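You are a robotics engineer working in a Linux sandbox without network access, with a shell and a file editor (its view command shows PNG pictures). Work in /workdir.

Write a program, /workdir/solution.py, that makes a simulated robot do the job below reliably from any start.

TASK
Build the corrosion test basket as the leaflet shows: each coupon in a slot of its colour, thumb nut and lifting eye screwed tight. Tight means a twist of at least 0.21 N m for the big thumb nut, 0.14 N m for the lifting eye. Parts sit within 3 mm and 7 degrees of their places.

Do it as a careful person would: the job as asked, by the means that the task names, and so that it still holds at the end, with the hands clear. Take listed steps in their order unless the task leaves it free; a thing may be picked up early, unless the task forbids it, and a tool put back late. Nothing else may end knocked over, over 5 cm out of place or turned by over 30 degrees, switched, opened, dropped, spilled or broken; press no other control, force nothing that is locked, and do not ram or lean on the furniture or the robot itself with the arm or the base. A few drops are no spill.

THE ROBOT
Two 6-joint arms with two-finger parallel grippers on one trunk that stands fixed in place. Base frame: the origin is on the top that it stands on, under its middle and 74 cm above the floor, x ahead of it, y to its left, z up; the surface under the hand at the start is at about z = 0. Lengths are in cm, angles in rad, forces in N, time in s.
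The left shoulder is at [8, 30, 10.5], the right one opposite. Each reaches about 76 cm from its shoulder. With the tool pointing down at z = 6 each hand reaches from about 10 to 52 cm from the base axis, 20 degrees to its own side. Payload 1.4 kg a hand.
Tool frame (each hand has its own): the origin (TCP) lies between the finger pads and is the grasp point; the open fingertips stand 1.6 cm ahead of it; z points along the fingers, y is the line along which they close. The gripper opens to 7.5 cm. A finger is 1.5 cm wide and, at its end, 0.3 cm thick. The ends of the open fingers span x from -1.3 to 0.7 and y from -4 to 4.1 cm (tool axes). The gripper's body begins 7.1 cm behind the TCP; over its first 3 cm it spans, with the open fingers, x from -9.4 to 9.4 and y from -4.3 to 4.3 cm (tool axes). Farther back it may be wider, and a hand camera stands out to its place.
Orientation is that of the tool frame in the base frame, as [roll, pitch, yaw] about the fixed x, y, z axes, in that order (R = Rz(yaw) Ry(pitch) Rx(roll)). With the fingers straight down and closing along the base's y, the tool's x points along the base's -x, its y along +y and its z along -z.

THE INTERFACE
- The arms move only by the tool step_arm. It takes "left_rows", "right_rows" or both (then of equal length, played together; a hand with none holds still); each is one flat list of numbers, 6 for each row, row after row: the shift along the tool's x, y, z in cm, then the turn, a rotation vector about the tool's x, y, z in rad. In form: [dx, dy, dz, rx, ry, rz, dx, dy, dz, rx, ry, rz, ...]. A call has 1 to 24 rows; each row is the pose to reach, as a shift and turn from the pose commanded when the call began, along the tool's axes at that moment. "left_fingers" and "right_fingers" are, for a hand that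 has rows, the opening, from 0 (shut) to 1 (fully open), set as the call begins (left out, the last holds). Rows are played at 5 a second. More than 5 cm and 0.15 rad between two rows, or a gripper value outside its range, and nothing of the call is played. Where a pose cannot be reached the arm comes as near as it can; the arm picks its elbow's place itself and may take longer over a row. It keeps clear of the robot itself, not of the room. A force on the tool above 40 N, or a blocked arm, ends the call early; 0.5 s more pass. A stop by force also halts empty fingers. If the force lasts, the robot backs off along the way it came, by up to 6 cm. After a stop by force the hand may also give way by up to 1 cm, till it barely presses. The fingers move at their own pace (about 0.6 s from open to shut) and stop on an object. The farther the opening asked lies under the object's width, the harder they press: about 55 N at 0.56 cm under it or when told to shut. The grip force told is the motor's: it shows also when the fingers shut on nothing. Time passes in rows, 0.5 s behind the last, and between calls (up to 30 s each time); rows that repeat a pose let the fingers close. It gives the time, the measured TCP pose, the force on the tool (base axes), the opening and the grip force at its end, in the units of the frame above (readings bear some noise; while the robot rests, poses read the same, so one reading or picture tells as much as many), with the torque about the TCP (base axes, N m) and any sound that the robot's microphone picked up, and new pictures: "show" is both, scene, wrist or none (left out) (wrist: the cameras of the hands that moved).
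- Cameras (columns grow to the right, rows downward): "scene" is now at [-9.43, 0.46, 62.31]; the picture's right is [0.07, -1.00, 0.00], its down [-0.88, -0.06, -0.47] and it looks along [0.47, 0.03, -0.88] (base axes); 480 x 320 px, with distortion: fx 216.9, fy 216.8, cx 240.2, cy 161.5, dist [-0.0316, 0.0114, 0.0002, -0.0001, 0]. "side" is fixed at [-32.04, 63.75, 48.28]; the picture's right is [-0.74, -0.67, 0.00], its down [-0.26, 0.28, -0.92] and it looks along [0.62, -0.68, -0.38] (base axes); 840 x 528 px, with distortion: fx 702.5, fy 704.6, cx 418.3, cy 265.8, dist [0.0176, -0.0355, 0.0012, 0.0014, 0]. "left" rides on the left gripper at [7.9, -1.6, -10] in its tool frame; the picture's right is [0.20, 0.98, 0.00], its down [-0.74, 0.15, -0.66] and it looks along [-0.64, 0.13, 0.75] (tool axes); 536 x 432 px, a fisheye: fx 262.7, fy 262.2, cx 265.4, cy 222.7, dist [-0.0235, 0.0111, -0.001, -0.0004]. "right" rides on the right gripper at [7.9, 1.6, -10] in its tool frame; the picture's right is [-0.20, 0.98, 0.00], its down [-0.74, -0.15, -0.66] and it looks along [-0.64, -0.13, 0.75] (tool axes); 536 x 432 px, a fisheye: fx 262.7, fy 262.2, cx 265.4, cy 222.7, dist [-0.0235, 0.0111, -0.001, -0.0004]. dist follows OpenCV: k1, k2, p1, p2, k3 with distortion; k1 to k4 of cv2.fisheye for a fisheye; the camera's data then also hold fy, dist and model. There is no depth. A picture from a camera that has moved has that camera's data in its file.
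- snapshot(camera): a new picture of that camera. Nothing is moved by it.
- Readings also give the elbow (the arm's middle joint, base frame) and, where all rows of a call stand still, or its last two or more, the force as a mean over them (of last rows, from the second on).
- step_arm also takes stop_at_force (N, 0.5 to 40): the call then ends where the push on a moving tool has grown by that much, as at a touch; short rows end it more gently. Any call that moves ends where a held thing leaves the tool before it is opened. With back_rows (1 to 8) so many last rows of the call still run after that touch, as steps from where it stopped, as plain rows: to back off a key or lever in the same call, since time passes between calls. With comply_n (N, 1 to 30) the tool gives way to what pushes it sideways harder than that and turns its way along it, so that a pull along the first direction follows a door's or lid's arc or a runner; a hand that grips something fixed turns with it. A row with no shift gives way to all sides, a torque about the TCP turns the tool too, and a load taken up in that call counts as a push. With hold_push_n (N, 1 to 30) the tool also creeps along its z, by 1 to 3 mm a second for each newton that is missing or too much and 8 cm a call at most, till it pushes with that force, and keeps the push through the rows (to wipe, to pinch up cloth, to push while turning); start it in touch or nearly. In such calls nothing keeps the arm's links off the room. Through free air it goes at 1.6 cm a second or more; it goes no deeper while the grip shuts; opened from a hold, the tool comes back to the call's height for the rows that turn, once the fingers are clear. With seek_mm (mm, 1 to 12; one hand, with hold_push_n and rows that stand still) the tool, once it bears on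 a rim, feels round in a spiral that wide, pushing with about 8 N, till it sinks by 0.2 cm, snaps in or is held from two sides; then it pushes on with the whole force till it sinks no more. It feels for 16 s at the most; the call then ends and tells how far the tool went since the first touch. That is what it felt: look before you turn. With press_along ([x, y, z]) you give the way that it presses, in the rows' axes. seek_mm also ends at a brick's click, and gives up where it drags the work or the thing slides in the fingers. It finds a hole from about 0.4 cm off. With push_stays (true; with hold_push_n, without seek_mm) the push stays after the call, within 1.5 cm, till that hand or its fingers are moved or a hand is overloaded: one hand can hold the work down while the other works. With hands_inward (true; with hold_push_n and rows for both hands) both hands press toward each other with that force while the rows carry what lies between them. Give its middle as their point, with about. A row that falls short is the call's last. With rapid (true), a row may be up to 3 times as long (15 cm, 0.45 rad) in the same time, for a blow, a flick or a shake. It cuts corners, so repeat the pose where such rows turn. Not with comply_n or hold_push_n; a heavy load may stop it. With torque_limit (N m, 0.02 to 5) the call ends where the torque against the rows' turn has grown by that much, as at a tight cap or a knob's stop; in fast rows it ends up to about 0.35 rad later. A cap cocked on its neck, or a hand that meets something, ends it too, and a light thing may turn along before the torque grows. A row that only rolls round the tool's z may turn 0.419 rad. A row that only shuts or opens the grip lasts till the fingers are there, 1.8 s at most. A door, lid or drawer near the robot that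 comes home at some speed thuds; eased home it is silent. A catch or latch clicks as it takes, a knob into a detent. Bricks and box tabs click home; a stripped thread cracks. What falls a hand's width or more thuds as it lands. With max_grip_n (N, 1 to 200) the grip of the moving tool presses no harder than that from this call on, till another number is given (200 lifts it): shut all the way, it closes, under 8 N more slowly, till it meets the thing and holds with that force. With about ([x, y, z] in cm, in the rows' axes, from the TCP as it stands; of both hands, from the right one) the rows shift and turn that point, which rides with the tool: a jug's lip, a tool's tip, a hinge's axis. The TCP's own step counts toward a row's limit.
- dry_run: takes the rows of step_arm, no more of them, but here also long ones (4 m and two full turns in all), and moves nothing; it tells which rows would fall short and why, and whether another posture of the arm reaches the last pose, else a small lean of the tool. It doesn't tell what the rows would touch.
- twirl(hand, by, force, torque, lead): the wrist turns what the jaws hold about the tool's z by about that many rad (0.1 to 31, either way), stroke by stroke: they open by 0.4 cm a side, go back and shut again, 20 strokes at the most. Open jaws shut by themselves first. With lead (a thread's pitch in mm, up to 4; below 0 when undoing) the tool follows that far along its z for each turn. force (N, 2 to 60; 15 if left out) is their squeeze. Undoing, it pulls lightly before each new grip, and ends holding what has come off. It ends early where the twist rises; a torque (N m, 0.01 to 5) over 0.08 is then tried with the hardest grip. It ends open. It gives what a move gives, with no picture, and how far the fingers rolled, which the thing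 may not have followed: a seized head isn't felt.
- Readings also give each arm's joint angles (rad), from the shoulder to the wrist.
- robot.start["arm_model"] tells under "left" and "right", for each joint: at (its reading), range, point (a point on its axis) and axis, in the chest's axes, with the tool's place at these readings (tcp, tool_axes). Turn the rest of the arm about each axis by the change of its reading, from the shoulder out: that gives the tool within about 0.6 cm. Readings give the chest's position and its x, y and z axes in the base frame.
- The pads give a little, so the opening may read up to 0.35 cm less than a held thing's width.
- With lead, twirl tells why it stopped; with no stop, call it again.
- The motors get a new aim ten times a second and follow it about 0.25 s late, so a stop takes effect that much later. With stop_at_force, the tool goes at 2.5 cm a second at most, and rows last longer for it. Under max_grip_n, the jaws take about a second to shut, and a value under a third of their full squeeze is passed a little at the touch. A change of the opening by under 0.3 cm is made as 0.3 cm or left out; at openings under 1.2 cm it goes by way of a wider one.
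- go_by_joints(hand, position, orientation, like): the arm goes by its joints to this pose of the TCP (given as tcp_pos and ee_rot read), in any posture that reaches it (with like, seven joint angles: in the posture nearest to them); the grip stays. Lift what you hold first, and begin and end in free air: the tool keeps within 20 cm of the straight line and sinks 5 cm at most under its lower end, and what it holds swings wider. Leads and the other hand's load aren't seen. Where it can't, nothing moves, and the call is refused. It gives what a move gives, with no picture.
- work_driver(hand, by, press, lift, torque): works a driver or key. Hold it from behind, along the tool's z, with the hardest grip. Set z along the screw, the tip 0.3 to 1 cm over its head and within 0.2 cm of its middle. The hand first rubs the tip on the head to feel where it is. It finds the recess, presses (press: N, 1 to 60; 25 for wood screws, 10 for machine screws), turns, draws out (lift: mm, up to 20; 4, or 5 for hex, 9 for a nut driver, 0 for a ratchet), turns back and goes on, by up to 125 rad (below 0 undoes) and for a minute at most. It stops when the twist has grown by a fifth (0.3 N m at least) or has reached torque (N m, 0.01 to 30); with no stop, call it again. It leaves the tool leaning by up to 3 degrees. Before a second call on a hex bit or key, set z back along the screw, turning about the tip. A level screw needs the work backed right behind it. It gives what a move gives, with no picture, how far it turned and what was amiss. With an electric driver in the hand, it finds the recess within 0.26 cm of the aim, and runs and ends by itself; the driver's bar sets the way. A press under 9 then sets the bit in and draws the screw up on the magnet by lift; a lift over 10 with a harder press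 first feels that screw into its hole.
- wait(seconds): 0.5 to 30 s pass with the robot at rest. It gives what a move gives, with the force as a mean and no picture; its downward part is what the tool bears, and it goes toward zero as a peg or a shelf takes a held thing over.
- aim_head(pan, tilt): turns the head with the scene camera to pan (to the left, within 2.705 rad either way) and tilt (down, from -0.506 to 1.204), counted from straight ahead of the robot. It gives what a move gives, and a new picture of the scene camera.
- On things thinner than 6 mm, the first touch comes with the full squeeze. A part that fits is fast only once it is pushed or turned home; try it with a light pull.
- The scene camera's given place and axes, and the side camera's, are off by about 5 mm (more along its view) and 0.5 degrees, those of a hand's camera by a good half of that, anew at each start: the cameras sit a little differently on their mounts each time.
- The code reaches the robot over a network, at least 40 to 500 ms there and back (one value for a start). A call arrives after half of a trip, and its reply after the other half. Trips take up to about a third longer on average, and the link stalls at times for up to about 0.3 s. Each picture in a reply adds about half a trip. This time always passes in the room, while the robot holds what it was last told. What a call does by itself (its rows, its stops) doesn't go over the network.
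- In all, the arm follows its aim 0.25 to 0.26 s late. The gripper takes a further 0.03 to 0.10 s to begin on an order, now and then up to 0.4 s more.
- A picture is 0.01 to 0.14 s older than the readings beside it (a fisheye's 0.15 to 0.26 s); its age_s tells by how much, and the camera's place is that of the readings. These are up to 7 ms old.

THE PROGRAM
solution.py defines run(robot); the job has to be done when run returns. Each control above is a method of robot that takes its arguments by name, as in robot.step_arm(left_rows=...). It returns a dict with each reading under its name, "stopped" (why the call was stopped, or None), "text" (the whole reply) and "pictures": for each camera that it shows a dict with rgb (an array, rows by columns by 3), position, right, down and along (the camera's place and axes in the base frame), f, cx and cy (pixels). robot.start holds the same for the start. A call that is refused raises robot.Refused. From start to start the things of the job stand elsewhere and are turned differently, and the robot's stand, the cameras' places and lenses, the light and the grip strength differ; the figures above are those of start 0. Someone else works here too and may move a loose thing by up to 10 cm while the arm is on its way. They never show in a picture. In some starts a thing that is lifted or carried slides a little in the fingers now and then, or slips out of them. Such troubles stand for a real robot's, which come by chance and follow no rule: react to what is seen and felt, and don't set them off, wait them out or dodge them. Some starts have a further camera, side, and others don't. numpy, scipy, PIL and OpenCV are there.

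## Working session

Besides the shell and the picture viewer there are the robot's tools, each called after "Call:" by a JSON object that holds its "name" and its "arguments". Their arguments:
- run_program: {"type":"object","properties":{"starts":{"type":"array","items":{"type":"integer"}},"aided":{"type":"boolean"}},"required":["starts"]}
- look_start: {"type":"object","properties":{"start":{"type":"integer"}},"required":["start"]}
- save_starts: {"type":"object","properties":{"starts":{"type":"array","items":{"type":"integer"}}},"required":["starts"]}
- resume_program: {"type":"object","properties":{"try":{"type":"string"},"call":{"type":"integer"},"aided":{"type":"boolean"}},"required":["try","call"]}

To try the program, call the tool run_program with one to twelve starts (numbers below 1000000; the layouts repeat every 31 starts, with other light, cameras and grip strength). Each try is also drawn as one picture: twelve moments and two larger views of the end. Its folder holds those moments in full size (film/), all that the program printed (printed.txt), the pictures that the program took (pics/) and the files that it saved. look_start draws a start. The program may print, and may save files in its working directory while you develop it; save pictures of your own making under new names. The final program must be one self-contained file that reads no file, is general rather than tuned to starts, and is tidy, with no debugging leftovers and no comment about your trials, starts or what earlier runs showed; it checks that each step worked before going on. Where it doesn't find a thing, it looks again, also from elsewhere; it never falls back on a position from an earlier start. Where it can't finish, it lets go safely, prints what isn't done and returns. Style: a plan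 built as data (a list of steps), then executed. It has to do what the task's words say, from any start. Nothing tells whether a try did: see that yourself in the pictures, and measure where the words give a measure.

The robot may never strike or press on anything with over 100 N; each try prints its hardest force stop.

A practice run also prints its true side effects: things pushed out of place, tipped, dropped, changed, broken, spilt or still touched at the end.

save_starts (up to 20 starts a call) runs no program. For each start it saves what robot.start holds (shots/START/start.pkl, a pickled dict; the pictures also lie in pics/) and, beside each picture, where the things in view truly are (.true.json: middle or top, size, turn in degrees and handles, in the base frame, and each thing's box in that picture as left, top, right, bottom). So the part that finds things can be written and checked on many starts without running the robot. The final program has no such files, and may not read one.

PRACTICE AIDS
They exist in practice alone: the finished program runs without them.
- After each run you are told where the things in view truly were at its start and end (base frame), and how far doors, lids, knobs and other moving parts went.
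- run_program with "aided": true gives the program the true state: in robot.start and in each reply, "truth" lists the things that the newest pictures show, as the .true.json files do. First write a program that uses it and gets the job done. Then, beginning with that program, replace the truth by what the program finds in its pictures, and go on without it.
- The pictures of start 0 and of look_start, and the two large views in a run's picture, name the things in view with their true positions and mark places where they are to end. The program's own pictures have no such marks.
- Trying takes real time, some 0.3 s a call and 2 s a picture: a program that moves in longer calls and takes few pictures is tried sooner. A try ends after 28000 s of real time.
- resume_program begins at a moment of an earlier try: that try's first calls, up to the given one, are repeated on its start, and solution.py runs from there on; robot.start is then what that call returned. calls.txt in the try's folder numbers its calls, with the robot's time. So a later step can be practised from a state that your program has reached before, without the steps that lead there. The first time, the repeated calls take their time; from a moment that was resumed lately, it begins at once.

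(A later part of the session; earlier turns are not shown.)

Call:
{"name": "run_program", "arguments": {"starts": [130,135,133,136,138,139,140,141,142,143,145,146], "aided": true}}

```text
start 130: the program ran to its end; ended at 1304 s after 622 calls; force stops 0; side effects: none; picture: runs/037_start130/film.png
truly, at the start (base frame, cm): basket foot middle [11.6, 11.1, 7.4], turned -179.0 degrees; slotted carrier middle [22.5, 27.3, 1.8], turned -85.0 degrees; keeper disc middle [39.5, 24.0, 1.2], turned 73.0 degrees; copper coupon middle [24.3, -6.3, 3.9], turned -93.0 degrees; brass coupon middle [41.1, -7.0, 3.9], turned -93.0 degrees; steel coupon middle [32.7, -6.7, 3.9], turned -93.0 degrees; copper coupon middle [36.9, -6.8, 3.9], turned -93.0 degrees; brass coupon middle [28.5, -6.5, 3.9], turned -93.0 degrees; steel coupon middle [45.3, -7.2, 3.9], turned -93.0 degrees; guard rod middle [36.6, -13.0, 4.5], turned -93.0 degrees; guard rod middle [40.8, -13.2, 4.5], turned -93.0 degrees; guard rod middle [45.0, -13.4, 4.5], turned -93.0 degrees; spacer sleeve middle [21.5, 0.3, 2.0], turned 26.0 degrees; thick washer middle [24.0, -12.5, 3.1], turned -93.0 degrees; big thumb nut middle [44.6, 12.0, 0.7], turned -178.0 degrees; lifting eye middle [44.7, -24.2, 0.8], turned -5.0 degrees
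truly, at the end (base frame, cm): basket foot middle [21.0, 9.3, 7.4], turned 62.0 degrees; slotted carrier middle [21.0, 9.3, 3.4], turned 60.0 degrees; keeper disc middle [21.0, 9.4, 10.4], turned -60.0 degrees; copper coupon middle [22.8, 12.4, 5.5], turned 60.0 degrees; brass coupon middle [22.7, 6.1, 5.5], turned -60.0 degrees; steel coupon middle [17.4, 9.3, 5.5], turned 0.0 degrees; copper coupon middle [19.3, 6.2, 5.5], turned -120.0 degrees; brass coupon middle [19.2, 12.5, 5.5], turned -60.0 degrees; steel coupon middle [24.7, 9.3, 5.5], turned -180.0 degrees; guard rod middle [17.0, 11.6, 6.1], turned -29.0 degrees; guard rod middle [21.1, 4.8, 6.1], turned 90.0 degrees; guard rod middle [25.0, 11.7, 6.1], turned -30.0 degrees; spacer sleeve middle [21.0, 9.3, 7.2], turned 86.0 degrees; thick washer middle [21.0, 9.3, 11.8], turned -30.0 degrees; big thumb nut middle [21.0, 9.3, 12.7], turned -141.0 degrees; lifting eye middle [21.0, 9.3, 16.0], turned -164.0 degrees
brass coupon at [-2.03 -3.    2.  ] tilt 176
t 1303.8 calls 622

start 135: the program ran to its end; ended at 1201 s after 600 calls; force stops 0; side effects: none; picture: runs/037_start135/film.png
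truly, at the start (base frame, cm): basket foot middle [36.6, 0.0, 7.4], turned 110.0 degrees; slotted carrier middle [18.5, 9.8, 1.8], turned 75.0 degrees; keeper disc middle [40.7, 25.2, 1.2], turned -149.0 degrees; copper coupon middle [26.4, -13.8, 3.9], turned -93.0 degrees; brass coupon middle [43.2, -14.6, 3.9], turned -93.0 degrees; steel coupon middle [34.8, -14.2, 3.9], turned -93.0 degrees; copper coupon middle [39.0, -14.4, 3.9], turned -93.0 degrees; brass coupon middle [30.6, -14.0, 3.9], turned -93.0 degrees; steel coupon middle [47.4, -14.8, 3.9], turned -93.0 degrees; guard rod middle [38.7, -20.6, 4.5], turned -93.0 degrees; guard rod middle [42.9, -20.8, 4.5], turned -93.0 degrees; guard rod middle [47.1, -21.0, 4.5], turned -93.0 degrees; spacer sleeve middle [14.2, -10.5, 2.0], turned 99.0 degrees; thick washer middle [26.1, -20.0, 3.1], turned -93.0 degrees; big thumb nut middle [21.1, -7.9, 0.7], turned 2.0 degrees; lifting eye middle [13.5, -21.5, 0.8], turned 97.0 degrees
truly, at the end (base frame, cm): basket foot middle [31.5, 5.8, 7.4], turned 110.0 degrees; slotted carrier middle [31.5, 5.8, 3.4], turned 110.0 degrees; keeper disc middle [31.5, 5.7, 10.4], turned 110.0 degrees; copper coupon middle [30.3, 9.1, 5.5], turned -70.0 degrees; brass coupon middle [35.1, 5.0, 5.5], turned 170.0 degrees; steel coupon middle [29.2, 3.0, 5.5], turned -130.0 degrees; copper coupon middle [32.7, 2.4, 5.5], turned -70.0 degrees; brass coupon middle [28.0, 6.4, 5.5], turned 170.0 degrees; steel coupon middle [33.9, 8.5, 5.5], turned -130.0 degrees; guard rod middle [27.2, 4.2, 6.1], turned 170.0 degrees; guard rod middle [35.1, 2.8, 6.1], turned 76.0 degrees; guard rod middle [32.3, 10.3, 6.1], turned 20.0 degrees; spacer sleeve middle [31.5, 5.7, 7.2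], turned 151.0 degrees; thick washer middle [31.5, 5.8, 11.8], turned -160.0 degrees; big thumb nut middle [31.5, 5.8, 12.7], turned -134.0 degrees; lifting eye middle [31.5, 5.8, 16.0], turned 80.0 degrees
ALL IN PLACE
t 1200.4 calls 600

start 133: the program ran to its end; ended at 1207 s after 625 calls; force stops 0; side effects: none; picture: runs/037_start133/film.png
truly, at the start (base frame, cm): basket foot middle [33.9, 2.0, 7.4], turned 85.0 degrees; slotted carrier middle [14.5, 13.7, 1.8], turned -170.0 degrees; keeper disc middle [34.6, 20.6, 1.2], turned -94.0 degrees; copper coupon middle [18.8, -12.5, 3.9], turned -90.0 degrees; brass coupon middle [35.6, -12.6, 3.9], turned -90.0 degrees; steel coupon middle [27.2, -12.6, 3.9], turned -90.0 degrees; copper coupon middle [31.4, -12.6, 3.9], turned -90.0 degrees; brass coupon middle [23.0, -12.5, 3.9], turned -90.0 degrees; steel coupon middle [39.8, -12.7, 3.9], turned -90.0 degrees; guard rod middle [31.3, -18.8, 4.5], turned -90.0 degrees; guard rod middle [35.5, -18.8, 4.5], turned -90.0 degrees; guard rod middle [39.7, -18.9, 4.5], turned -90.0 degrees; spacer sleeve middle [44.1, -25.9, 2.0], turned -62.0 degrees; thick washer middle [18.7, -18.7, 3.1], turned -90.0 degrees; big thumb nut middle [28.6, -29.1, 0.7], turned 87.0 degrees; lifting eye middle [1.4, -9.4, 0.8], turned -137.0 degrees
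truly, at the end (base frame, cm): basket foot middle [22.3, 2.8, 7.4], turned -3.0 degrees; slotted carrier middle [22.4, 2.8, 3.4], turned -4.0 degrees; keeper disc middle [22.4, 2.7, 10.4], turned -124.0 degrees; copper coupon middle [26.0, 2.5, 5.5], turned 176.0 degrees; brass coupon middle [20.4, -0.2, 5.5], turned -124.0 degrees; steel coupon middle [20.8, 6.0, 5.5], turned -64.0 degrees; copper coupon middle [18.7, 2.8, 5.5], turned -4.0 degrees; brass coupon middle [24.5, 5.6, 5.5], turned -124.0 degrees; steel coupon middle [24.0, -0.4, 5.5], turned 116.0 degrees; guard rod middle [22.7, 7.3, 6.1], turned -94.0 degrees; guard rod middle [18.2, 0.8, 6.1], turned -64.0 degrees; guard rod middle [26.2, 0.2, 6.1], turned -94.0 degrees; spacer sleeve middle [22.3, 2.8, 7.2], turned -36.0 degrees; thick washer middle [22.4, 2.7, 11.8], turned -94.0 degrees; big thumb nut middle [22.3, 2.8, 12.7], turned 91.0 degrees; lifting eye middle [22.3, 2.8, 16.0], turned 53.0 degrees
ALL IN PLACE
t 1206.7 calls 625

start 136: the program ran to its end; ended at 1132 s after 589 calls; force stops 0; side effects: none; picture: runs/037_start136/film.png
truly, at the start (base frame, cm): basket foot middle [22.6, -7.3, 7.4], turned -151.0 degrees; slotted carrier middle [13.2, 12.5, 1.8], turned 73.0 degrees; keeper disc middle [37.4, 9.8, 1.2], turned -154.0 degrees; copper coupon middle [24.3, -27.5, 3.9], turned -90.0 degrees; brass coupon middle [41.1, -27.5, 3.9], turned -90.0 degrees; steel coupon middle [32.7, -27.5, 3.9], turned -90.0 degrees; copper coupon middle [36.9, -27.5, 3.9], turned -90.0 degrees; brass coupon middle [28.5, -27.5, 3.9], turned -90.0 degrees; steel coupon middle [45.3, -27.5, 3.9], turned -90.0 degrees; guard rod middle [36.9, -33.7, 4.5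], turned -90.0 degrees; guard rod middle [41.1, -33.7, 4.5], turned -90.0 degrees; guard rod middle [45.3, -33.7, 4.5], turned -90.0 degrees; spacer sleeve middle [32.0, -38.3, 2.0], turned 25.0 degrees; thick washer middle [24.3, -33.7, 3.1], turned -90.0 degrees; big thumb nut middle [34.6, -4.1, 0.7], turned -4.0 degrees; lifting eye middle [9.8, -13.7, 0.8], turned -70.0 degrees
truly, at the end (base frame, cm): basket foot middle [22.4, -7.2, 7.4], turned -156.0 degrees; slotted carrier middle [22.5, -7.3, 3.4], turned -157.0 degrees; keeper disc middle [22.5, -7.2, 10.4], turned -157.0 degrees; copper coupon middle [19.1, -8.7, 5.5], turned -157.0 degrees; brass coupon middle [22.9, -3.6, 5.5], turned -97.0 degrees; steel coupon middle [25.3, -9.6, 5.5], turned 143.0 degrees; copper coupon middle [25.8, -5.8, 5.5], turned -157.0 degrees; brass coupon middle [21.9, -10.8, 5.5], turned -97.0 degrees; steel coupon middle [19.6, -5.1, 5.5], turned 143.0 degrees; guard rod middle [24.3, -11.4, 6.1], turned 114.0 degrees; guard rod middle [25.2, -3.5, 6.1], turned -127.0 degrees; guard rod middle [17.9, -6.7, 6.1], turned 173.0 degrees; spacer sleeve middle [22.5, -7.2, 7.2], turned 33.0 degrees; thick washer middle [22.4, -7.2, 11.8], turned -127.0 degrees; big thumb nut middle [22.4, -7.2, 12.7], turned -52.0 degrees; lifting eye middle [22.4, -7.2, 16.0], turned -27.0 degrees
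ALL IN PLACE
t 1131.3 calls 589

start 138: the program ran to its end; ended at 1125 s after 598 calls; force stops 0; side effects: none; picture: runs/037_start138/film.png
truly, at the start (base frame, cm): basket foot middle [31.0, 3.2, 7.4], turned 107.0 degrees; slotted carrier middle [12.2, 13.8, 1.8], turned 121.0 degrees; keeper disc middle [36.4, 20.0, 1.2], turned -93.0 degrees; copper coupon middle [24.7, -10.5, 3.9], turned -89.0 degrees; brass coupon middle [41.5, -10.3, 3.9], turned -89.0 degrees; steel coupon middle [33.1, -10.4, 3.9], turned -89.0 degrees; copper coupon middle [37.3, -10.4, 3.9], turned -89.0 degrees; brass coupon middle [28.9, -10.5, 3.9], turned -89.0 degrees; steel coupon middle [45.7, -10.3, 3.9], turned -89.0 degrees; guard rod middle [37.4, -16.6, 4.5], turned -89.0 degrees; guard rod middle [41.6, -16.5, 4.5], turned -89.0 degrees; guard rod middle [45.8, -16.5, 4.5], turned -89.0 degrees; spacer sleeve middle [20.0, -0.7, 2.0], turned 115.0 degrees; thick washer middle [24.8, -16.7, 3.1], turned -89.0 degrees; big thumb nut middle [8.8, -2.4, 0.7], turned 0.0 degrees; lifting eye middle [46.5, -25.9, 0.8], turned -171.0 degrees
truly, at the end (base frame, cm): basket foot middle [25.4, 6.0, 7.4], turned -3.0 degrees; slotted carrier middle [25.5, 6.0, 3.4], turned -4.0 degrees; keeper disc middle [25.5, 6.0, 10.4], turned -124.0 degrees; copper coupon middle [29.1, 5.7, 5.5], turned -4.0 degrees; brass coupon middle [23.5, 3.0, 5.5], turned -124.0 degrees; steel coupon middle [24.0, 9.2, 5.5], turned -64.0 degrees; copper coupon middle [21.9, 6.1, 5.5], turned -4.0 degrees; brass coupon middle [27.7, 8.9, 5.5], turned -124.0 degrees; steel coupon middle [26.9, 2.6, 5.5], turned -64.0 degrees; guard rod middle [25.8, 10.6,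 6.1], turned -94.0 degrees; guard rod middle [21.3, 4.0, 6.1], turned -49.0 degrees; guard rod middle [29.3, 3.4, 6.1], turned -64.0 degrees; spacer sleeve middle [25.5, 5.9, 7.2], turned -25.0 degrees; thick washer middle [25.5, 6.0, 11.8], turned -94.0 degrees; big thumb nut middle [25.4, 6.0, 12.7], turned -61.0 degrees; lifting eye middle [25.4, 6.0, 16.0], turned 132.0 degrees
ALL IN PLACE
t 1124.6 calls 598

start 139: the program ran to its end; ended at 2205 s after 885 calls; force stops 0; side effects: none; picture: runs/037_start139/film.png
truly, at the start (base frame, cm): basket foot middle [20.0, 8.5, 7.4], turned 93.0 degrees; slotted carrier middle [21.9, 30.3, 1.8], turned -107.0 degrees; keeper disc middle [37.7, 18.9, 1.2], turned -87.0 degrees; copper coupon middle [23.8, -5.8, 3.9], turned -80.0 degrees; brass coupon middle [40.4, -3.0, 3.9], turned -80.0 degrees; steel coupon middle [32.1, -4.4, 3.9], turned -80.0 degrees; copper coupon middle [36.2, -3.7, 3.9], turned -80.0 degrees; brass coupon middle [27.9, -5.1, 3.9], turned -80.0 degrees; steel coupon middle [44.5, -2.3, 3.9], turned -80.0 degrees; guard rod middle [37.3, -9.8, 4.5], turned -80.0 degrees; guard rod middle [41.4, -9.1, 4.5], turned -80.0 degrees; guard rod middle [45.5, -8.4, 4.5], turned -80.0 degrees; spacer sleeve middle [17.9, -11.8, 2.0], turned -92.0 degrees; thick washer middle [24.8, -11.9, 3.1], turned -80.0 degrees; big thumb nut middle [8.3, -2.5, 0.7], turned -176.0 degrees; lifting eye middle [12.4, 18.5, 0.8], turned -100.0 degrees
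truly, at the end (base frame, cm): basket foot middle [20.0, 8.5, 7.4], turned 93.0 degrees; slotted carrier middle [21.9, 30.3, 1.8], turned -107.0 degrees; keeper disc middle [37.7, 18.9, 1.2], turned -87.0 degrees; copper coupon middle [23.8, -5.8, 3.9], turned -80.0 degrees; brass coupon middle [40.4, -3.0, 3.9], turned -80.0 degrees; steel coupon middle [32.1, -4.4, 3.9], turned -80.0 degrees; copper coupon middle [36.2, -3.7, 3.9], turned -80.0 degrees; brass coupon middle [27.9, -5.1, 3.9], turned -80.0 degrees; steel coupon middle [44.5, -2.3, 3.9], turned -80.0 degrees; guard rod middle [37.3, -9.8, 4.5], turned -80.0 degrees; guard rod middle [41.4, -9.1, 4.5], turned -80.0 degrees; guard rod middle [45.5, -8.4, 4.5], turned -80.0 degrees; spacer sleeve middle [17.9, -11.8, 2.0], turned -92.0 degrees; thick washer middle [24.8, -11.9, 3.1], turned -80.0 degrees; big thumb nut middle [8.3, -2.5, 0.7], turned -176.0 degrees; lifting eye middle [12.4, 18.5, 0.8], turned -100.0 degrees
FAIL find parts Trouble('cannot find the nut')
t 2204.9 calls 885

start 140: the program ran to its end; ended at 1229 s after 642 calls; force stops 0; side effects: none; picture: runs/037_start140/film.png
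truly, at the start (base frame, cm): basket foot middle [19.4, -10.4, 7.4], turned -172.0 degrees; slotted carrier middle [12.9, 10.4, 1.8], turned -171.0 degrees; keeper disc middle [36.1, 3.7, 1.2], turned -106.0 degrees; copper coupon middle [25.4, -29.7, 3.9], turned -84.0 degrees; brass coupon middle [42.1, -27.9, 3.9], turned -84.0 degrees; steel coupon middle [33.7, -28.8, 3.9], turned -84.0 degrees; copper coupon middle [37.9, -28.4, 3.9], turned -84.0 degrees; brass coupon middle [29.5, -29.3, 3.9], turned -84.0 degrees; steel coupon middle [46.2, -27.5, 3.9], turned -84.0 degrees; guard rod middle [38.6, -34.5, 4.5], turned -84.0 degrees; guard rod middle [42.7, -34.1, 4.5], turned -84.0 degrees; guard rod middle [46.9, -33.6, 4.5], turned -84.0 degrees; spacer sleeve middle [53.7, -33.0, 2.0], turned 73.0 degrees; thick washer middle [26.0, -35.9, 3.1], turned -84.0 degrees; big thumb nut middle [16.0, -30.1, 0.7], turned -97.0 degrees; lifting eye middle [37.0, -13.8, 0.8], turned -56.0 degrees
truly, at the end (base frame, cm): basket foot middle [17.7, -4.3, 7.4], turned -128.0 degrees; slotted carrier middle [17.7, -4.4, 3.4], turned -129.0 degrees; keeper disc middle [17.7, -4.4, 10.4], turned -128.0 degrees; copper coupon middle [15.5, -7.1, 5.5], turned 51.0 degrees; brass coupon middle [16.4, -1.1, 5.5], turned -69.0 degrees; steel coupon middle [21.2, -4.9, 5.5], turned 171.0 degrees; copper coupon middle [19.9, -1.6, 5.5], turned -128.0 degrees; brass coupon middle [19.0, -7.7, 5.5], turned 112.0 degrees; steel coupon middle [14.1, -3.9, 5.5], turned -9.0 degrees; guard rod middle [21.3, -7.2, 6.1], turned 140.0 degrees; guard rod middle [18.4, 0.2, 6.1], turned -83.0 degrees; guard rod middle [13.4, -6.1, 6.1], turned 67.0 degrees; spacer sleeve middle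 [17.7, -4.3, 7.2], turned 108.0 degrees; thick washer middle [17.6, -4.3, 11.8], turned 142.0 degrees; big thumb nut middle [17.7, -4.3, 12.7], turned 123.0 degrees; lifting eye middle [17.7, -4.3, 16.0], turned -28.0 degrees
ALL IN PLACE
t 1229.0 calls 642

start 141: the program ran to its end; ended at 1514 s after 674 calls; force stops 0; side effects: none; picture: runs/037_start141/film.png
truly, at the start (base frame, cm): basket foot middle [15.2, 7.3, 7.4], turned -159.0 degrees; slotted carrier middle [37.9, 14.4, 1.8], turned -5.0 degrees; keeper disc middle [41.5, 37.5, 1.2], turned 171.0 degrees; copper coupon middle [27.7, -8.7, 3.9], turned -107.0 degrees; brass coupon middle [43.8, -13.6, 3.9], turned -107.0 degrees; steel coupon middle [35.7, -11.2, 3.9], turned -107.0 degrees; copper coupon middle [39.8, -12.4, 3.9], turned -107.0 degrees; brass coupon middle [31.7, -10.0, 3.9], turned -107.0 degrees; steel coupon middle [47.8, -14.8, 3.9], turned -107.0 degrees; guard rod middle [38.0, -18.3, 4.5], turned -107.0 degrees; guard rod middle [42.0, -19.5, 4.5], turned -107.0 degrees; guard rod middle [46.0, -20.8, 4.5], turned -107.0 degrees; spacer sleeve middle [20.3, -7.9, 2.0], turned 43.0 degrees; thick washer middle [25.9, -14.7, 3.1], turned -107.0 degrees; big thumb nut middle [6.1, -12.0, 0.7], turned -110.0 degrees; lifting eye middle [37.4, -0.5, 0.8], turned -111.0 degrees
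truly, at the end (base frame, cm): basket foot middle [19.2, 6.6, 7.4], turned -163.0 degrees; slotted carrier middle [19.3, 6.6, 3.4], turned -162.0 degrees; keeper disc middle [19.3, 6.6, 10.4], turned 78.0 degrees; copper coupon middle [15.8, 5.7, 5.5], turned -162.0 degrees; brass coupon middle [20.0, 10.2, 5.5], turned -102.0 degrees; steel coupon middle [21.9, 4.2, 5.5], turned 138.0 degrees; copper coupon middle [22.7, 7.5, 5.5], turned -162.0 degrees; brass coupon middle [18.5, 3.1, 5.5], turned -102.0 degrees; steel coupon middle [16.5, 8.9, 5.5], turned -42.0 degrees; guard rod middle [20.7, 2.3, 6.1], turned 107.0 degrees; guard rod middle [22.4, 10.0, 6.1], turned 153.0 degrees; guard rod middle [14.8, 7.6, 6.1], turned 108.0 degrees; spacer sleeve middle [19.3, 6.6, 7.2], turned 58.0 degrees; thick washer middle [19.3, 6.6, 11.8], turned 138.0 degrees; big thumb nut middle [19.2, 6.6, 12.7], turned -97.0 degrees; lifting eye middle [19.2, 6.6, 16.0], turned -163.0 degrees
ALL IN PLACE
t 1513.7 calls 674

start 142: the program ran to its end; ended at 1120 s after 574 calls; force stops 0; side effects: none; picture: runs/037_start142/film.png
truly, at the start (base frame, cm): basket foot middle [14.4, 4.9, 7.4], turned -147.0 degrees; slotted carrier middle [22.4, 29.1, 1.8], turned 115.0 degrees; keeper disc middle [38.0, 28.8, 1.2], turned 168.0 degrees; copper coupon middle [20.5, -11.2, 3.9], turned -85.0 degrees; brass coupon middle [37.2, -9.8, 3.9], turned -85.0 degrees; steel coupon middle [28.9, -10.5, 3.9], turned -85.0 degrees; copper coupon middle [33.0, -10.2, 3.9], turned -85.0 degrees; brass coupon middle [24.7, -10.9, 3.9], turned -85.0 degrees; steel coupon middle [41.4, -9.5, 3.9], turned -85.0 degrees; guard rod middle [33.6, -16.3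, 4.5], turned -85.0 degrees; guard rod middle [37.8, -16.0, 4.5], turned -85.0 degrees; guard rod middle [41.9, -15.6, 4.5], turned -85.0 degrees; spacer sleeve middle [14.1, -6.9, 2.0], turned -74.0 degrees; thick washer middle [21.0, -17.4, 3.1], turned -85.0 degrees; big thumb nut middle [27.0, 3.5, 0.7], turned 55.0 degrees; lifting eye middle [36.1, -1.4, 0.8], turned -128.0 degrees
truly, at the end (base frame, cm): basket foot middle [14.5, 4.9, 7.4], turned -149.0 degrees; slotted carrier middle [14.5, 4.9, 3.4], turned -149.0 degrees; keeper disc middle [14.5, 4.9, 10.4], turned 90.0 degrees; copper coupon middle [11.4, 3.0, 5.5], turned -148.0 degrees; brass coupon middle [14.2, 8.5, 5.5], turned -89.0 degrees; steel coupon middle [17.6, 3.0, 5.5], turned 151.0 degrees; copper coupon middle [17.5, 6.7, 5.5], turned -149.0 degrees; brass coupon middle [14.6, 1.3, 5.5], turned -89.0 degrees; steel coupon middle [11.3, 6.6, 5.5], turned -29.0 degrees; guard rod middle [16.9, 1.0, 6.1], turned -44.0 degrees; guard rod middle [16.6, 8.9, 6.1], turned -120.0 degrees; guard rod middle [9.8, 4.8, 6.1], turned 17.0 degrees; spacer sleeve middle [14.5, 4.9, 7.2], turned -43.0 degrees; thick washer middle [14.5, 4.9, 11.8], turned -165.0 degrees; big thumb nut middle [14.5, 4.9, 12.7], turned 42.0 degrees; lifting eye middle [14.5, 4.9, 16.0], turned -151.0 degrees
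ALL IN PLACE
t 1119.3 calls 574

start 143: the program ran to its end; ended at 1150 s after 603 calls; force stops 0; side effects: none; picture: runs/037_start143/film.png
truly, at the start (base frame, cm): basket foot middle [39.8, 26.1, 7.4], turned 13.0 degrees; slotted carrier middle [13.0, 11.6, 1.8], turned -163.0 degrees; keeper disc middle [41.4, 4.1, 1.2], turned -170.0 degrees; copper coupon middle [26.1, -7.8, 3.9], turned -89.0 degrees; brass coupon middle [42.9, -7.6, 3.9], turned -89.0 degrees; steel coupon middle [34.5, -7.7, 3.9], turned -89.0 degrees; copper coupon middle [38.7, -7.7, 3.9], turned -89.0 degrees; brass coupon middle [30.3, -7.8, 3.9], turned -89.0 degrees; steel coupon middle [47.1, -7.6, 3.9], turned -89.0 degrees; guard rod middle [38.7, -13.9, 4.5], turned -89.0 degrees; guard rod middle [42.9, -13.8, 4.5], turned -89.0 degrees; guard rod middle [47.1, -13.8, 4.5], turned -89.0 degrees; spacer sleeve middle [32.7, -20.3, 2.0], turned 22.0 degrees; thick washer middle [26.1, -14.0, 3.1], turned -89.0 degrees; big thumb nut middle [26.1, 10.9, 0.7], turned -75.0 degrees; lifting eye middle [19.0, -1.0, 0.8], turned -143.0 degrees
truly, at the end (base frame, cm): basket foot middle [34.1, 15.2, 7.4], turned -17.0 degrees; slotted carrier middle [34.2, 15.3, 3.4], turned -18.0 degrees; keeper disc middle [34.1, 15.2, 10.4], turned 102.0 degrees; copper coupon middle [37.7, 14.2, 5.5], turned -17.0 degrees; brass coupon middle [31.5, 12.8, 5.5], turned 43.0 degrees; steel coupon middle [33.2, 18.8, 5.5], turned -78.0 degrees; copper coupon middle [30.8, 16.3, 5.5], turned -18.0 degrees; brass coupon middle [36.8, 17.7, 5.5], turned 42.0 degrees; steel coupon middle [35.0, 11.8, 5.5], turned -78.0 degrees; guard rod middle [35.6, 19.7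, 6.1], turned -122.0 degrees; guard rod middle [29.7, 14.3, 6.1], turned -48.0 degrees; spacer sleeve middle [34.1, 15.3, 7.2], turned 80.0 degrees; thick washer middle [34.2, 15.2, 11.8], turned -108.0 degrees; big thumb nut middle [34.1, 15.2, 12.7], turned -107.0 degrees; lifting eye middle [34.1, 15.2, 16.0], turned 104.0 degrees; dosing tip middle [26.3, 55.5, 8.1], turned -90.0 degrees
ALL IN PLACE
t 1150.0 calls 603

start 145: the program ran to its end; ended at 1344 s after 722 calls; force stops 0; side effects: none; picture: runs/037_start145/film.png
truly, at the start (base frame, cm): basket foot middle [25.5, 1.8, 7.4], turned -77.0 degrees; slotted carrier middle [17.9, 17.8, 1.8], turned 82.0 degrees; keeper disc middle [39.9, 21.0, 1.2], turned 1.0 degrees; copper coupon middle [21.5, -16.3, 3.9], turned -118.0 degrees; brass coupon middle [36.4, -24.1, 3.9], turned -118.0 degrees; steel coupon middle [29.0, -20.2, 3.9], turned -118.0 degrees; copper coupon middle [32.7, -22.1, 3.9], turned -118.0 degrees; brass coupon middle [25.2, -18.3, 3.9], turned -118.0 degrees; steel coupon middle [40.1, -26.0, 3.9], turned -118.0 degrees; guard rod middle [29.8, -27.6, 4.5], turned -118.0 degrees; guard rod middle [33.5, -29.6, 4.5], turned -118.0 degrees; guard rod middle [37.3, -31.5, 4.5], turned -118.0 degrees; spacer sleeve middle [17.6, -8.7, 2.0], turned -90.0 degrees; thick washer middle [18.6, -21.8, 3.1], turned -118.0 degrees; big thumb nut middle [45.8, -1.0, 0.7], turned 35.0 degrees; lifting eye middle [38.0, -5.5, 0.8], turned -30.0 degrees
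truly, at the end (base frame, cm): basket foot middle [25.5, 1.8, 7.4], turned -78.0 degrees; slotted carrier middle [25.6, 1.9, 3.4], turned -78.0 degrees; keeper disc middle [25.5, 1.9, 10.4], turned -78.0 degrees; copper coupon middle [26.1, -1.7, 5.5], turned -78.0 degrees; brass coupon middle [22.2, 3.0, 5.5], turned -18.0 degrees; steel coupon middle [28.3, 4.2, 5.5], turned -139.0 degrees; copper coupon middle [24.8, 5.4, 5.5], turned -79.0 degrees; brass coupon middle [29.0, 0.7, 5.5], turned 162.0 degrees; steel coupon middle [23.0, -0.6, 5.5], turned -138.0 degrees; guard rod middle [30.1, 2.8, 6.1], turned -168.0 degrees; guard rod middle [22.6, 5.3, 6.1], turned -49.0 degrees; guard rod middle [24.1, -2.5, 6.1], turned -138.0 degrees; spacer sleeve middle [25.6, 1.9, 7.2], turned -153.0 degrees; thick washer middle [25.6, 1.9, 11.8], turned -169.0 degrees; big thumb nut middle [25.5, 1.8, 12.7], turned -71.0 degrees; lifting eye middle [25.5, 1.8, 16.0], turned 129.0 degrees
ALL IN PLACE
t 1343.7 calls 722

start 146: the program ran to its end; ended at 1427 s after 650 calls; force stops 0; side effects: none; picture: runs/037_start146/film.png
truly, at the start (base frame, cm): basket foot middle [13.1, 11.7, 7.4], turned 86.0 degrees; slotted carrier middle [35.2, 18.5, 1.8], turned -91.0 degrees; keeper disc middle [17.7, 33.2, 1.2], turned 2.0 degrees; copper coupon middle [22.0, -6.8, 3.9], turned -90.0 degrees; brass coupon middle [38.8, -6.9, 3.9], turned -90.0 degrees; steel coupon middle [30.4, -6.8, 3.9], turned -90.0 degrees; copper coupon middle [34.6, -6.8, 3.9], turned -90.0 degrees; brass coupon middle [26.2, -6.8, 3.9], turned -90.0 degrees; steel coupon middle [43.0, -6.9, 3.9], turned -90.0 degrees; guard rod middle [34.6, -13.0, 4.5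], turned -90.0 degrees; guard rod middle [38.8, -13.1, 4.5], turned -90.0 degrees; guard rod middle [43.0, -13.1, 4.5], turned -90.0 degrees; spacer sleeve middle [47.4, -19.1, 2.0], turned 16.0 degrees; thick washer middle [22.0, -13.0, 3.1], turned -90.0 degrees; big thumb nut middle [28.7, 8.0, 0.7], turned 79.0 degrees; lifting eye middle [49.2, -23.9, 0.8], turned 93.0 degrees
truly, at the end (base frame, cm): basket foot middle [19.7, 8.9, 7.4], turned 67.0 degrees; slotted carrier middle [19.7, 8.9, 3.4], turned 67.0 degrees; keeper disc middle [19.7, 8.9, 10.4], turned 67.0 degrees; copper coupon middle [21.1, 12.1, 5.5], turned -114.0 degrees; brass coupon middle [21.8, 6.0, 5.5], turned -53.0 degrees; steel coupon middle [16.1, 8.3, 5.5], turned 7.0 degrees; copper coupon middle [18.3, 5.6, 5.5], turned -113.0 degrees; brass coupon middle [17.5, 11.7, 5.5], turned -53.0 degrees; steel coupon middle [23.2, 9.3, 5.5], turned -173.0 degrees; guard rod middle [15.4, 10.7, 6.1], turned -23.0 degrees; guard rod middle [20.2, 4.3, 6.1], turned 96.0 degrees; guard rod middle [23.4, 11.6, 6.1], turned -8.0 degrees; spacer sleeve middle [19.7, 8.9, 7.2], turned 38.0 degrees; thick washer middle [19.7, 8.9, 11.8], turned 142.0 degrees; big thumb nut middle [19.7, 8.9, 12.7], turned 180.0 degrees; lifting eye middle [19.7, 8.9, 16.0], turned 162.0 degrees
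ALL IN PLACE
t 1425.9 calls 650
```

```bash
cd /workdir; grep -a "TROUBLE" runs/037_start*/log.txt | cut -c1-180; W=200 tools/L.sh 037_start139 1 130 | cut -c1-200 | head -90; cat src/e2_survey.py
```

```text
runs/037_start130/log.txt:[ 193  456.0] TROUBLE the right arm was stopped: stopped in row 7 (right hand): the held thing left the tool; the commanded pose is now the measured one
runs/037_start139/log.txt:[  88  205.8] TROUBLE cannot find the nut
runs/037_start139/log.txt:[ 171  411.0] TROUBLE cannot find the nut
runs/037_start139/log.txt:[ 263  632.2] TROUBLE cannot find the nut
runs/037_start139/log.txt:[ 341  821.3] TROUBLE cannot find the nut
runs/037_start139/log.txt:[ 444 1093.0] TROUBLE cannot find the nut
runs/037_start139/log.txt:[ 540 1334.6] TROUBLE cannot find the nut
runs/037_start139/log.txt:[ 642 1623.1] TROUBLE cannot find the nut
runs/037_start139/log.txt:[ 720 1813.1] TROUBLE cannot find the nut
runs/037_start139/log.txt:[ 805 2010.5] TROUBLE cannot find the nut
runs/037_start139/log.txt:[ 885 2204.9] TROUBLE cannot find the nut
runs/037_start140/log.txt:[  22   59.2] TROUBLE the right arm was stopped: out of reach
runs/037_start141/log.txt:[ 301  704.6] TROUBLE the left arm was stopped: stopped in row 7 (left hand): the held thing left the tool; the commanded pose is now the measured one
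runs/037_start142/log.txt:[ 457  905.3] TROUBLE the right arm was stopped: stopped in row 7 (right hand): the held thing left the tool; the commanded pose is now the measured one
runs/037_start145/log.txt:[ 350  692.2] TROUBLE the right arm was stopped: out of reach
[0 0.0] STATE 0 0 calibrate cameras
[1 0.0] fit1 find_mount_ share 0.98 n 57 moved [-0.49 -0.2 -0. 0.1 0.09 0.1]
[2 2.2] go left [8.27 61.97 24.86] lean 28
[4 7.2] fit2 find_mount_ share 0.98 n 57 moved [0.04 -0.15 0.12 0.04 0.03 0.14]
[5 9.4] go right [8.27 -61.97 24.86] lean 28
[6 14.5] STATE 6 1 find parts
[6 14.5] survey [rack,carrier,foot,keeper]
[8 15.7] .go right [33.88 -18.56 19.61] lean 32
[11 23.1] .go right [8.27 -61.97 24.86] lean 28
[13 29.9] .go left [17.97 -3.67 19.61] lean 32
[16 38.8] .go left [33.88 18.56 19.61] lean 32
[18 42.6] .go left [8.27 61.97 24.86] lean 28
[20 49.4] .go right [17.97 3.67 19.61] lean 32
[23 58.7] locate keeper
[23 58.7] .look_at keeper [left,right]
[23 58.7] ..go right [8.27 -61.97 24.86] lean 28
[25 69.0] ..go left [31.57 20.92 15.3] lean 20
[28 76.4] fit3 sight_keeper share 1.00 n 66 moved [0.15 -0.09 -0.33 -0.16 0.28 -0.08]
[28 76.4] fit4 sight_keeper share 0.99 n 101 moved [-0. -0.01 0. -0.02 0.03 -0.55]
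[28 76.4] ..=see True left keeper est [37.62 18.69 -0.01] yaw -88.2 tilt 0.0 TRUE [37.7, 18.9, 1.2] z0 0.0 yaw -87.0 tilt 0
[28 76.4] locate carrier
[28 76.4] .look_at carrier [left,right]
[28 76.4] ..go left [15.27 30. 15.9] lean 20
[30 79.9] fit5 sight_carrier share 0.83 n 50 moved [0.12 0.09 -0.24 0.19 0.18 -0.]
[30 79.9] fit6 sight_carrier share 0.94 n 206 moved [-0.01 0.03 -0.02 -0.23 0.18 -0.49]
[30 79.9] ..=see True left carrier est [21.57 30.13 0.01] yaw -107.9 tilt 0.2 TRUE [21.9, 30.3, 1.8] z0 0.0 yaw -107.0 tilt 0
[30 79.9] locate foot
[30 79.9] .look_at foot [left,right]
[30 79.9] ..go left [14.18 16.86 17.45] lean 30
[32 84.7] fit7 sight_carrier share 1.00 n 115 moved [0.09 -0.03 0.06 0.15 -0.46 0.3]
[32 84.7] fit8 sight_foot share 0.84 n 96 moved [-0.01 -0.03 0.05 -0.88 0.06 0.1]
[32 84.7] fit9 sight_foot share 0.84 n 108 moved [0. 0. -0. -0.01 0.06 -0.03]
[32 84.7] ..=see True left foot est [19.66 8.38 0.09] yaw 92.3 tilt 0.5 TRUE [20.0, 8.5, 7.4] z0 0.0 yaw 93.0 tilt 0
[32 84.7] locate nut
[32 84.7] .look_at nut [left,right]
[32 84.7] ..go left [24.42 33.12 8.36] lean 50
[35 92.2] fit10 sight_carrier share 0.99 n 180 moved [0.08 0. 0.03 -0.06 -0.37 0.24]
[35 92.2] fit11 spot_nut share 0.10 n 4 moved [-0.12 -0.19 -0.02 -0. 0. 0.]
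[35 92.2] ..=see False left nut est [26.8 42. 0.] yaw 0.0 tilt 0.0 TRUE [8.3, -2.5, 0.7] z0 0.0 yaw -176.0 tilt 0
[36 92.2] ..go left [26.8 36. 11.04] lean 30
[38 95.0] fit12 sight_carrier share 1.00 n 174 moved [-0.02 -0.02 0.05 -0.19 0.32 0.08]
[38 95.0] fit13 spot_nut share 0.14 n 7 moved [-0.09 0.09 0. -0.01 0.01 -0.]
[38 95.0] ..=see False left nut est [26.8 42. 0.] yaw 0.0 tilt 0.0 TRUE [8.3, -2.5, 0.7] z0 0.0 yaw -176.0 tilt 0
[39 95.0] .hunt nut
[39 95.0] ..go left [8.27 61.97 24.86] lean 28
[42 101.5] ..inspect nut [26.8 42.]
[42 101.5] ...go left [24.42 33.12 8.36] lean 50
[45 108.5] ...go left [26.8 36. 11.04] lean 30
[47 111.0] ...=find [[26.19 42.64 0.],0.44] 
[47 111.0] fit14 spot_nut share 0.18 n 9 moved [0.19 0.03 0.01 0. -0.01 -0.]
[47 111.0] ...=see False left nut est [26.19 42.64 0.] yaw -133.3 tilt 0.0 TRUE [8.3, -2.5, 0.7] z0 0.0 yaw -176.0 tilt 0
[47 111.0] ...look_at nut [left,right]
[47 111.0] ....go left [24.13 33.68 8.36] lean 50
[49 114.3] fit15 sight_carrier share 0.98 n 172 moved [0.03 0.02 0.02 0.09 -0.16 -0.13]
[49 114.3] fit16 sight_foot share 0.07 n 4 moved [0.07 -0.05 -0.01 0. 0. -0.]
[49 114.3] fit17 spot_nut share 0.20 n 9 moved [-0.12 0.07 0.09 -0.01 -0.02 -0.]
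[49 114.3] ....=see False left nut est [26.19 42.64 0.] yaw -133.3 tilt 0.0 TRUE [8.3, -2.5, 0.7] z0 0.0 yaw -176.0 tilt 0
[50 114.3] ....go left [28.55 31.14 11.93] lean 20
[52 118.3] fit18 sight_carrier share 1.00 n 174 moved [-0.03 -0.01 0.04 -0.2 0.31 -0.08]
[52 118.3] fit19 sight_keeper share 1.00 n 97 moved [-0.09 -0.21 0.21 -0.1 0.34 -0.04]
[52 118.3] fit20 spot_nut share 0.20 n 10 moved [-0.12 -0.14 0.01 -0.01 -0. -0.]
[52 118.3] ....=see False left nut est [26.19 42.64 0.] yaw -133.3 tilt 0.0 TRUE [8.3, -2.5, 0.7] z0 0.0 yaw -176.0 tilt 0
[53 118.3] ..=inspect None nut est [26.19 42.64 0.] yaw -133.3 tilt 0.0 TRUE [8.3, -2.5, 0.7] z0 0.0 yaw -176.0 tilt 0
[53 118.3] ..go left [8.27 61.97 24.86] lean 28
[55 125.6] ..go right [33.88 -18.56 19.61] lean 32
[58 132.1] ..inspect nut [49.71 0.97]
[58 132.1] ...go right [46.36 -1.4 11.93] lean 20
[60 136.2] ...go right [8.27 -61.97 24.86] lean 28
[62 146.6] ...go left [46.29 3.24 11.93] lean 20
[65 155.0] ...=find [[55.11 0.91 0.],0.00] 
[65 155.0] ..=inspect None nut est [49.71 0.97 0.] yaw 0.0 tilt 0.0 TRUE [8.3, -2.5, 0.7] z0 0.0 yaw -176.0 tilt 0
[65 155.0] ..inspect nut [38.96 18.34]
[65 155.0] ...go left [35.26 16.57 12.73] lean 20
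[67 159.9] ...go left [38.21 22.38 12.73] lean 20
[69 164.9] ...=find [[37.55 18.81 0.8],0.44] 
[69 164.9] fit21 spot_nut share 0.11 n 2 moved [0.12 -0.09 -0. 0. 0. 0.]
[69 164.9] ...=see False left nut est [37.55 18.81 0.8] yaw 96.1 tilt 0.0 TRUE [8.3, -2.5, 0.7] z0 0.0 yaw -176.0 tilt 0
[69 164.9] ...look_at nut [left,right]
[69 164.9] ....go left [33.69 20.18 12.73] lean 20
[71 169.4] fit22 sight_keeper share 1.00 n 102 moved [-0.04 -0.03 -0. -0.01 -0.13 -0.04]
[71 169.4] fit23 spot_nut share 0.17 n 4 moved [-0.34 -0.58 0.02 0. 0. -0.]
[71 169.4] ....=see False left nut est [37.55 18.81 0.8] yaw 96.1 tilt 0.0 TRUE [8.3, -2.5, 0.7] z0 0.0 yaw -176.0 tilt 0
[72 169.4] ....go left [35.79 22.51 12.73] lean 20
[74 172.5] fit24 sight_foot share 0.85 n 107 moved [0.11 0.03 0.06 0.22 0.65 -0.63]
[74 172.5] fit25 sight_keeper share 0.99 n 101 moved [0.16 0.08 -0.18 0.12 -0.04 0.15]
[74 172.5] fit26 spot_nut share 0.14 n 3 moved [-0.49 -0.16 0.01 0. -0. -0.]
[74 172.5] ....=see False left nut est [37.55 18.81 0.8] yaw 96.1 tilt 0.0 TRUE [8.3, -2.5, 0.7] z0 0.0 yaw -176.0 tilt 0
[75 172.5] ..=inspect None nut est [37.55 18.81 0.8] yaw 96.1 tilt 0.0 TRUE [8.3, -2.5, 0.7] z0 0.0 yaw -176.0 tilt 0
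[75 172.5] ..go left [17.97 -3.67 19.61] lean 32
[77 177.0] ..go left [33.88 18.56 19.61] lean 32
# ---------------------------------------------------------------- finding things by their colours
# A colour is told by its brightness, redness and greenness, as logarithms and relative to the bench top.

PALETTE = {"bench": (0, 0, 0), "shade": (-0.4, 0, 0), "white": (0.55, 0.42, 0.22), "grey": (0.15, 0.31, 0.13),
           "dark": (-0.6, 0.33, 0.15), "blue": (-0.42, -0.5, -0.29), "purple": (-0.32, 0.35, -0.21),
           "warm": (0.1, 0.9, 0.45)}
# The height at which a thing shows its colours, its radius there, and the least share of each group of colours.
LOOKS = {
    "rack": (1.8, 5.4, [(0.6, "purple")]),
    "carrier": (1.8, 5.4, [(0.5, "white"), (0.08, "warm"), (0.9, "white", "warm", "grey", "dark")]),
    "foot": (1.5, 5.7, [(0.92, "white")]),
    "keeper": (0.8, 5.4, [(0.9, "grey")]),
    "sleeve": (2.0, 1.0, [(0.8, "blue")]),
    "nut": (0.8, 1.5, [(0.9, "dark")]),
    "eye": (1.0, 1.9, [(0.55, "white", "grey")]),
}
BACKGROUND = ("bench", "shade", "purple")
BUILT_ON = [(0.95, "white", "grey", "warm", "dark", "blue")]
CELL, MAP_CORNER = 0.4, np.array([-10.0, -60.0])
MAP = np.stack(np.meshgrid(*[MAP_CORNER[i] + CELL * np.arange(n) for i, n in enumerate((200, 320))], indexing="ij"), -1)


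def disc(radius):
    reach = np.arange(-int(radius / CELL), int(radius / CELL) + 1) * CELL
    return (np.hypot(*np.meshgrid(reach, reach)) <= radius).astype(np.uint8)


def cells_of(points):
    index = np.rint((np.asarray(points)[..., :2] - MAP_CORNER) / CELL).astype(int)
    return tuple(np.clip(index[..., i], 0, MAP.shape[i] - 1) for i in range(2))


class Survey:
    """A view with each pixel put to a colour of the palette, or marked as part of a known thing."""

    NAMES = list(PALETTE) + ["known"]

    def __init__(self, view):
        self.view = view
        logs = np.log(cv2.GaussianBlur(view.rgb, (0, 0), 0.5) + 4)
        rows, cols, inside = self.pixels_of(0.0)
        top = logs[rows, cols][inside]
        blueness = top[:, 2] - top[:, 0]
        bench = np.median(top[blueness > np.percentile(blueness, 97) - 0.15], 0)
        red, green, blue = np.moveaxis(logs - bench, -1, 0)
        tones = np.stack([green, red - blue, green - blue], -1)
        misfit = (((tones[:, :, None] - list(PALETTE.values())) * [0.55, 1, 1.3]) ** 2).sum(-1)
        self.colours = misfit.argmin(-1).astype(np.uint8)

    def pixels_of(self, height):
        uv = self.view.project(np.dstack([MAP, np.full(MAP.shape[:2], height)]))
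        rows, cols = (np.clip(np.rint(uv[..., 1 - i]).astype(int), 0, self.view.rgb.shape[i] - 1) for i in range(2))
        return rows, cols, self.view.inside(uv)

    def among(self, names):
        return np.isin(np.arange(len(self.NAMES)), [self.NAMES.index(name) for name in names])[self.colours]

    def cover(self, points, but=()):
        """Marks the pixels that the hull of these points covers, but for those of some colours."""
        if (apply(inv(self.view.pose), points)[:, 2] > 0).all():
            hull = cv2.convexHull(np.rint(self.view.project(points)).astype(np.int32))
            inside = cv2.fillConvexPoly(np.zeros_like(self.colours), hull, 1) > 0
            self.colours[inside & ~self.among(but)] = self.NAMES.index("known")

    def explain(self, blocks, margin=0.7, but=()):
        for row in blocks:
            self.cover(corners(*row, margin), but)

    def ignore_wide(self, point, width):
        """Marks whatever is neither bench nor rack, and would be wider than this at the distance of the point."""
        radius = width / 2 * self.view.focal[0] / norm(point - self.view.pose[:3, 3])
        solid = ~self.among((*BACKGROUND, "known"))
        cores = cv2.distanceTransform(solid.astype(np.uint8), cv2.DIST_L2, 5) > radius
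        near = cv2.distanceTransform((~cores).astype(np.uint8), cv2.DIST_L2, 5) < 1.6 * radius
        self.colours[near & solid] = self.NAMES.index("known")

    def mask(self, height, *names):
        """The map's cells that show one of these colours."""
        rows, cols, inside = self.pixels_of(height)
        return self.among(names)[rows, cols] & inside

    def share(self, height, radius, *names):
        kernel = disc(radius).astype(np.float32)
        return cv2.filter2D(self.mask(height, *names).astype(np.float32), -1, kernel / kernel.sum())

    def likeness(self, kind, top):
        """How much each cell looks like a thing of this kind, built on up to top, with bare bench around it."""
        height, radius, groups = (top, 5.4, BUILT_ON) if top else LOOKS[kind]
        unknown = np.maximum(1 - self.share(height, radius, "known"), 0.3)
        within = np.prod([np.minimum(self.share(level, radius, *names) / unknown / least, 1)
                          for least, *names in groups for level in {height, LOOKS[kind][0]}], 0)
        within *= 0.3 + 0.7 * unknown
        middle = self.share(height, radius + 0.5, *{name for _, *names in groups for name in names})
        if kind == "rack":
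            return within * middle
        inner, outer = disc(radius + 1.0).sum(), disc(radius + 2.6).sum()
        bare = [self.share(height, radius + more, "bench", "shade", "blue")
                + 0.65 * self.share(height, radius + more, "known") for more in (1.0, 2.6)]
        around = (bare[1] * outer - bare[0] * inner) / (outer - inner)
        return within * (0.7 + 0.3 * middle) * np.clip((around - 0.4) / 0.5, 0.2, 1)

    def candidates(self, kind, top=None, count=4):
        """Places where a thing of this kind may stand, the likeliest first, with their likeness."""
        likeness, found = self.likeness(kind, top) * (np.abs(MAP - [28, 0]) < [34, 50]).all(2), []
        while len(found) < count and likeness.max() > 0.1:
            cell = np.unravel_index(likeness.argmax(), likeness.shape)
            found.append((self.rack_at(MAP[cell]) if kind == "rack" else at(*MAP[cell]), likeness[cell]))
            likeness[np.linalg.norm(MAP - MAP[cell], axis=2) < 2 * LOOKS[kind][1] + 1] = 0
        return found

    def rack_at(self, xy):
        purple = cv2.morphologyEx(self.mask(1.8, "purple").astype(np.uint8), cv2.MORPH_OPEN, disc(0.5))
        patches = cv2.connectedComponents(cv2.morphologyEx(purple, cv2.MORPH_CLOSE, disc(2.0)))[1]
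        points = MAP[(patches == patches[cells_of(xy)]) & (purple > 0)]
        middle, (length, width), degrees = cv2.minAreaRect(np.r_[points, [xy]].astype(np.float32))
        return at(*middle, 0, wrap(degrees * DEG + (PI / 2 if width > length else 0), PI))

    def is_bare(self, xy):
        return self.share(0.8, 1.2, "bench", "shade")[cells_of(xy)] > 0.95

    def clutter(self):
        """Each cell's distance from whatever stands on the bench, ahead of the robot, and is not known."""
        taken = self.mask(0.0, *self.NAMES[2:-1]) & (MAP[..., 0] > 16)
        taken = cv2.morphologyEx(taken.astype(np.uint8), cv2.MORPH_OPEN, disc(0.9))
        return CELL * cv2.distanceTransform(1 - taken, cv2.DIST_L2, 5)
```

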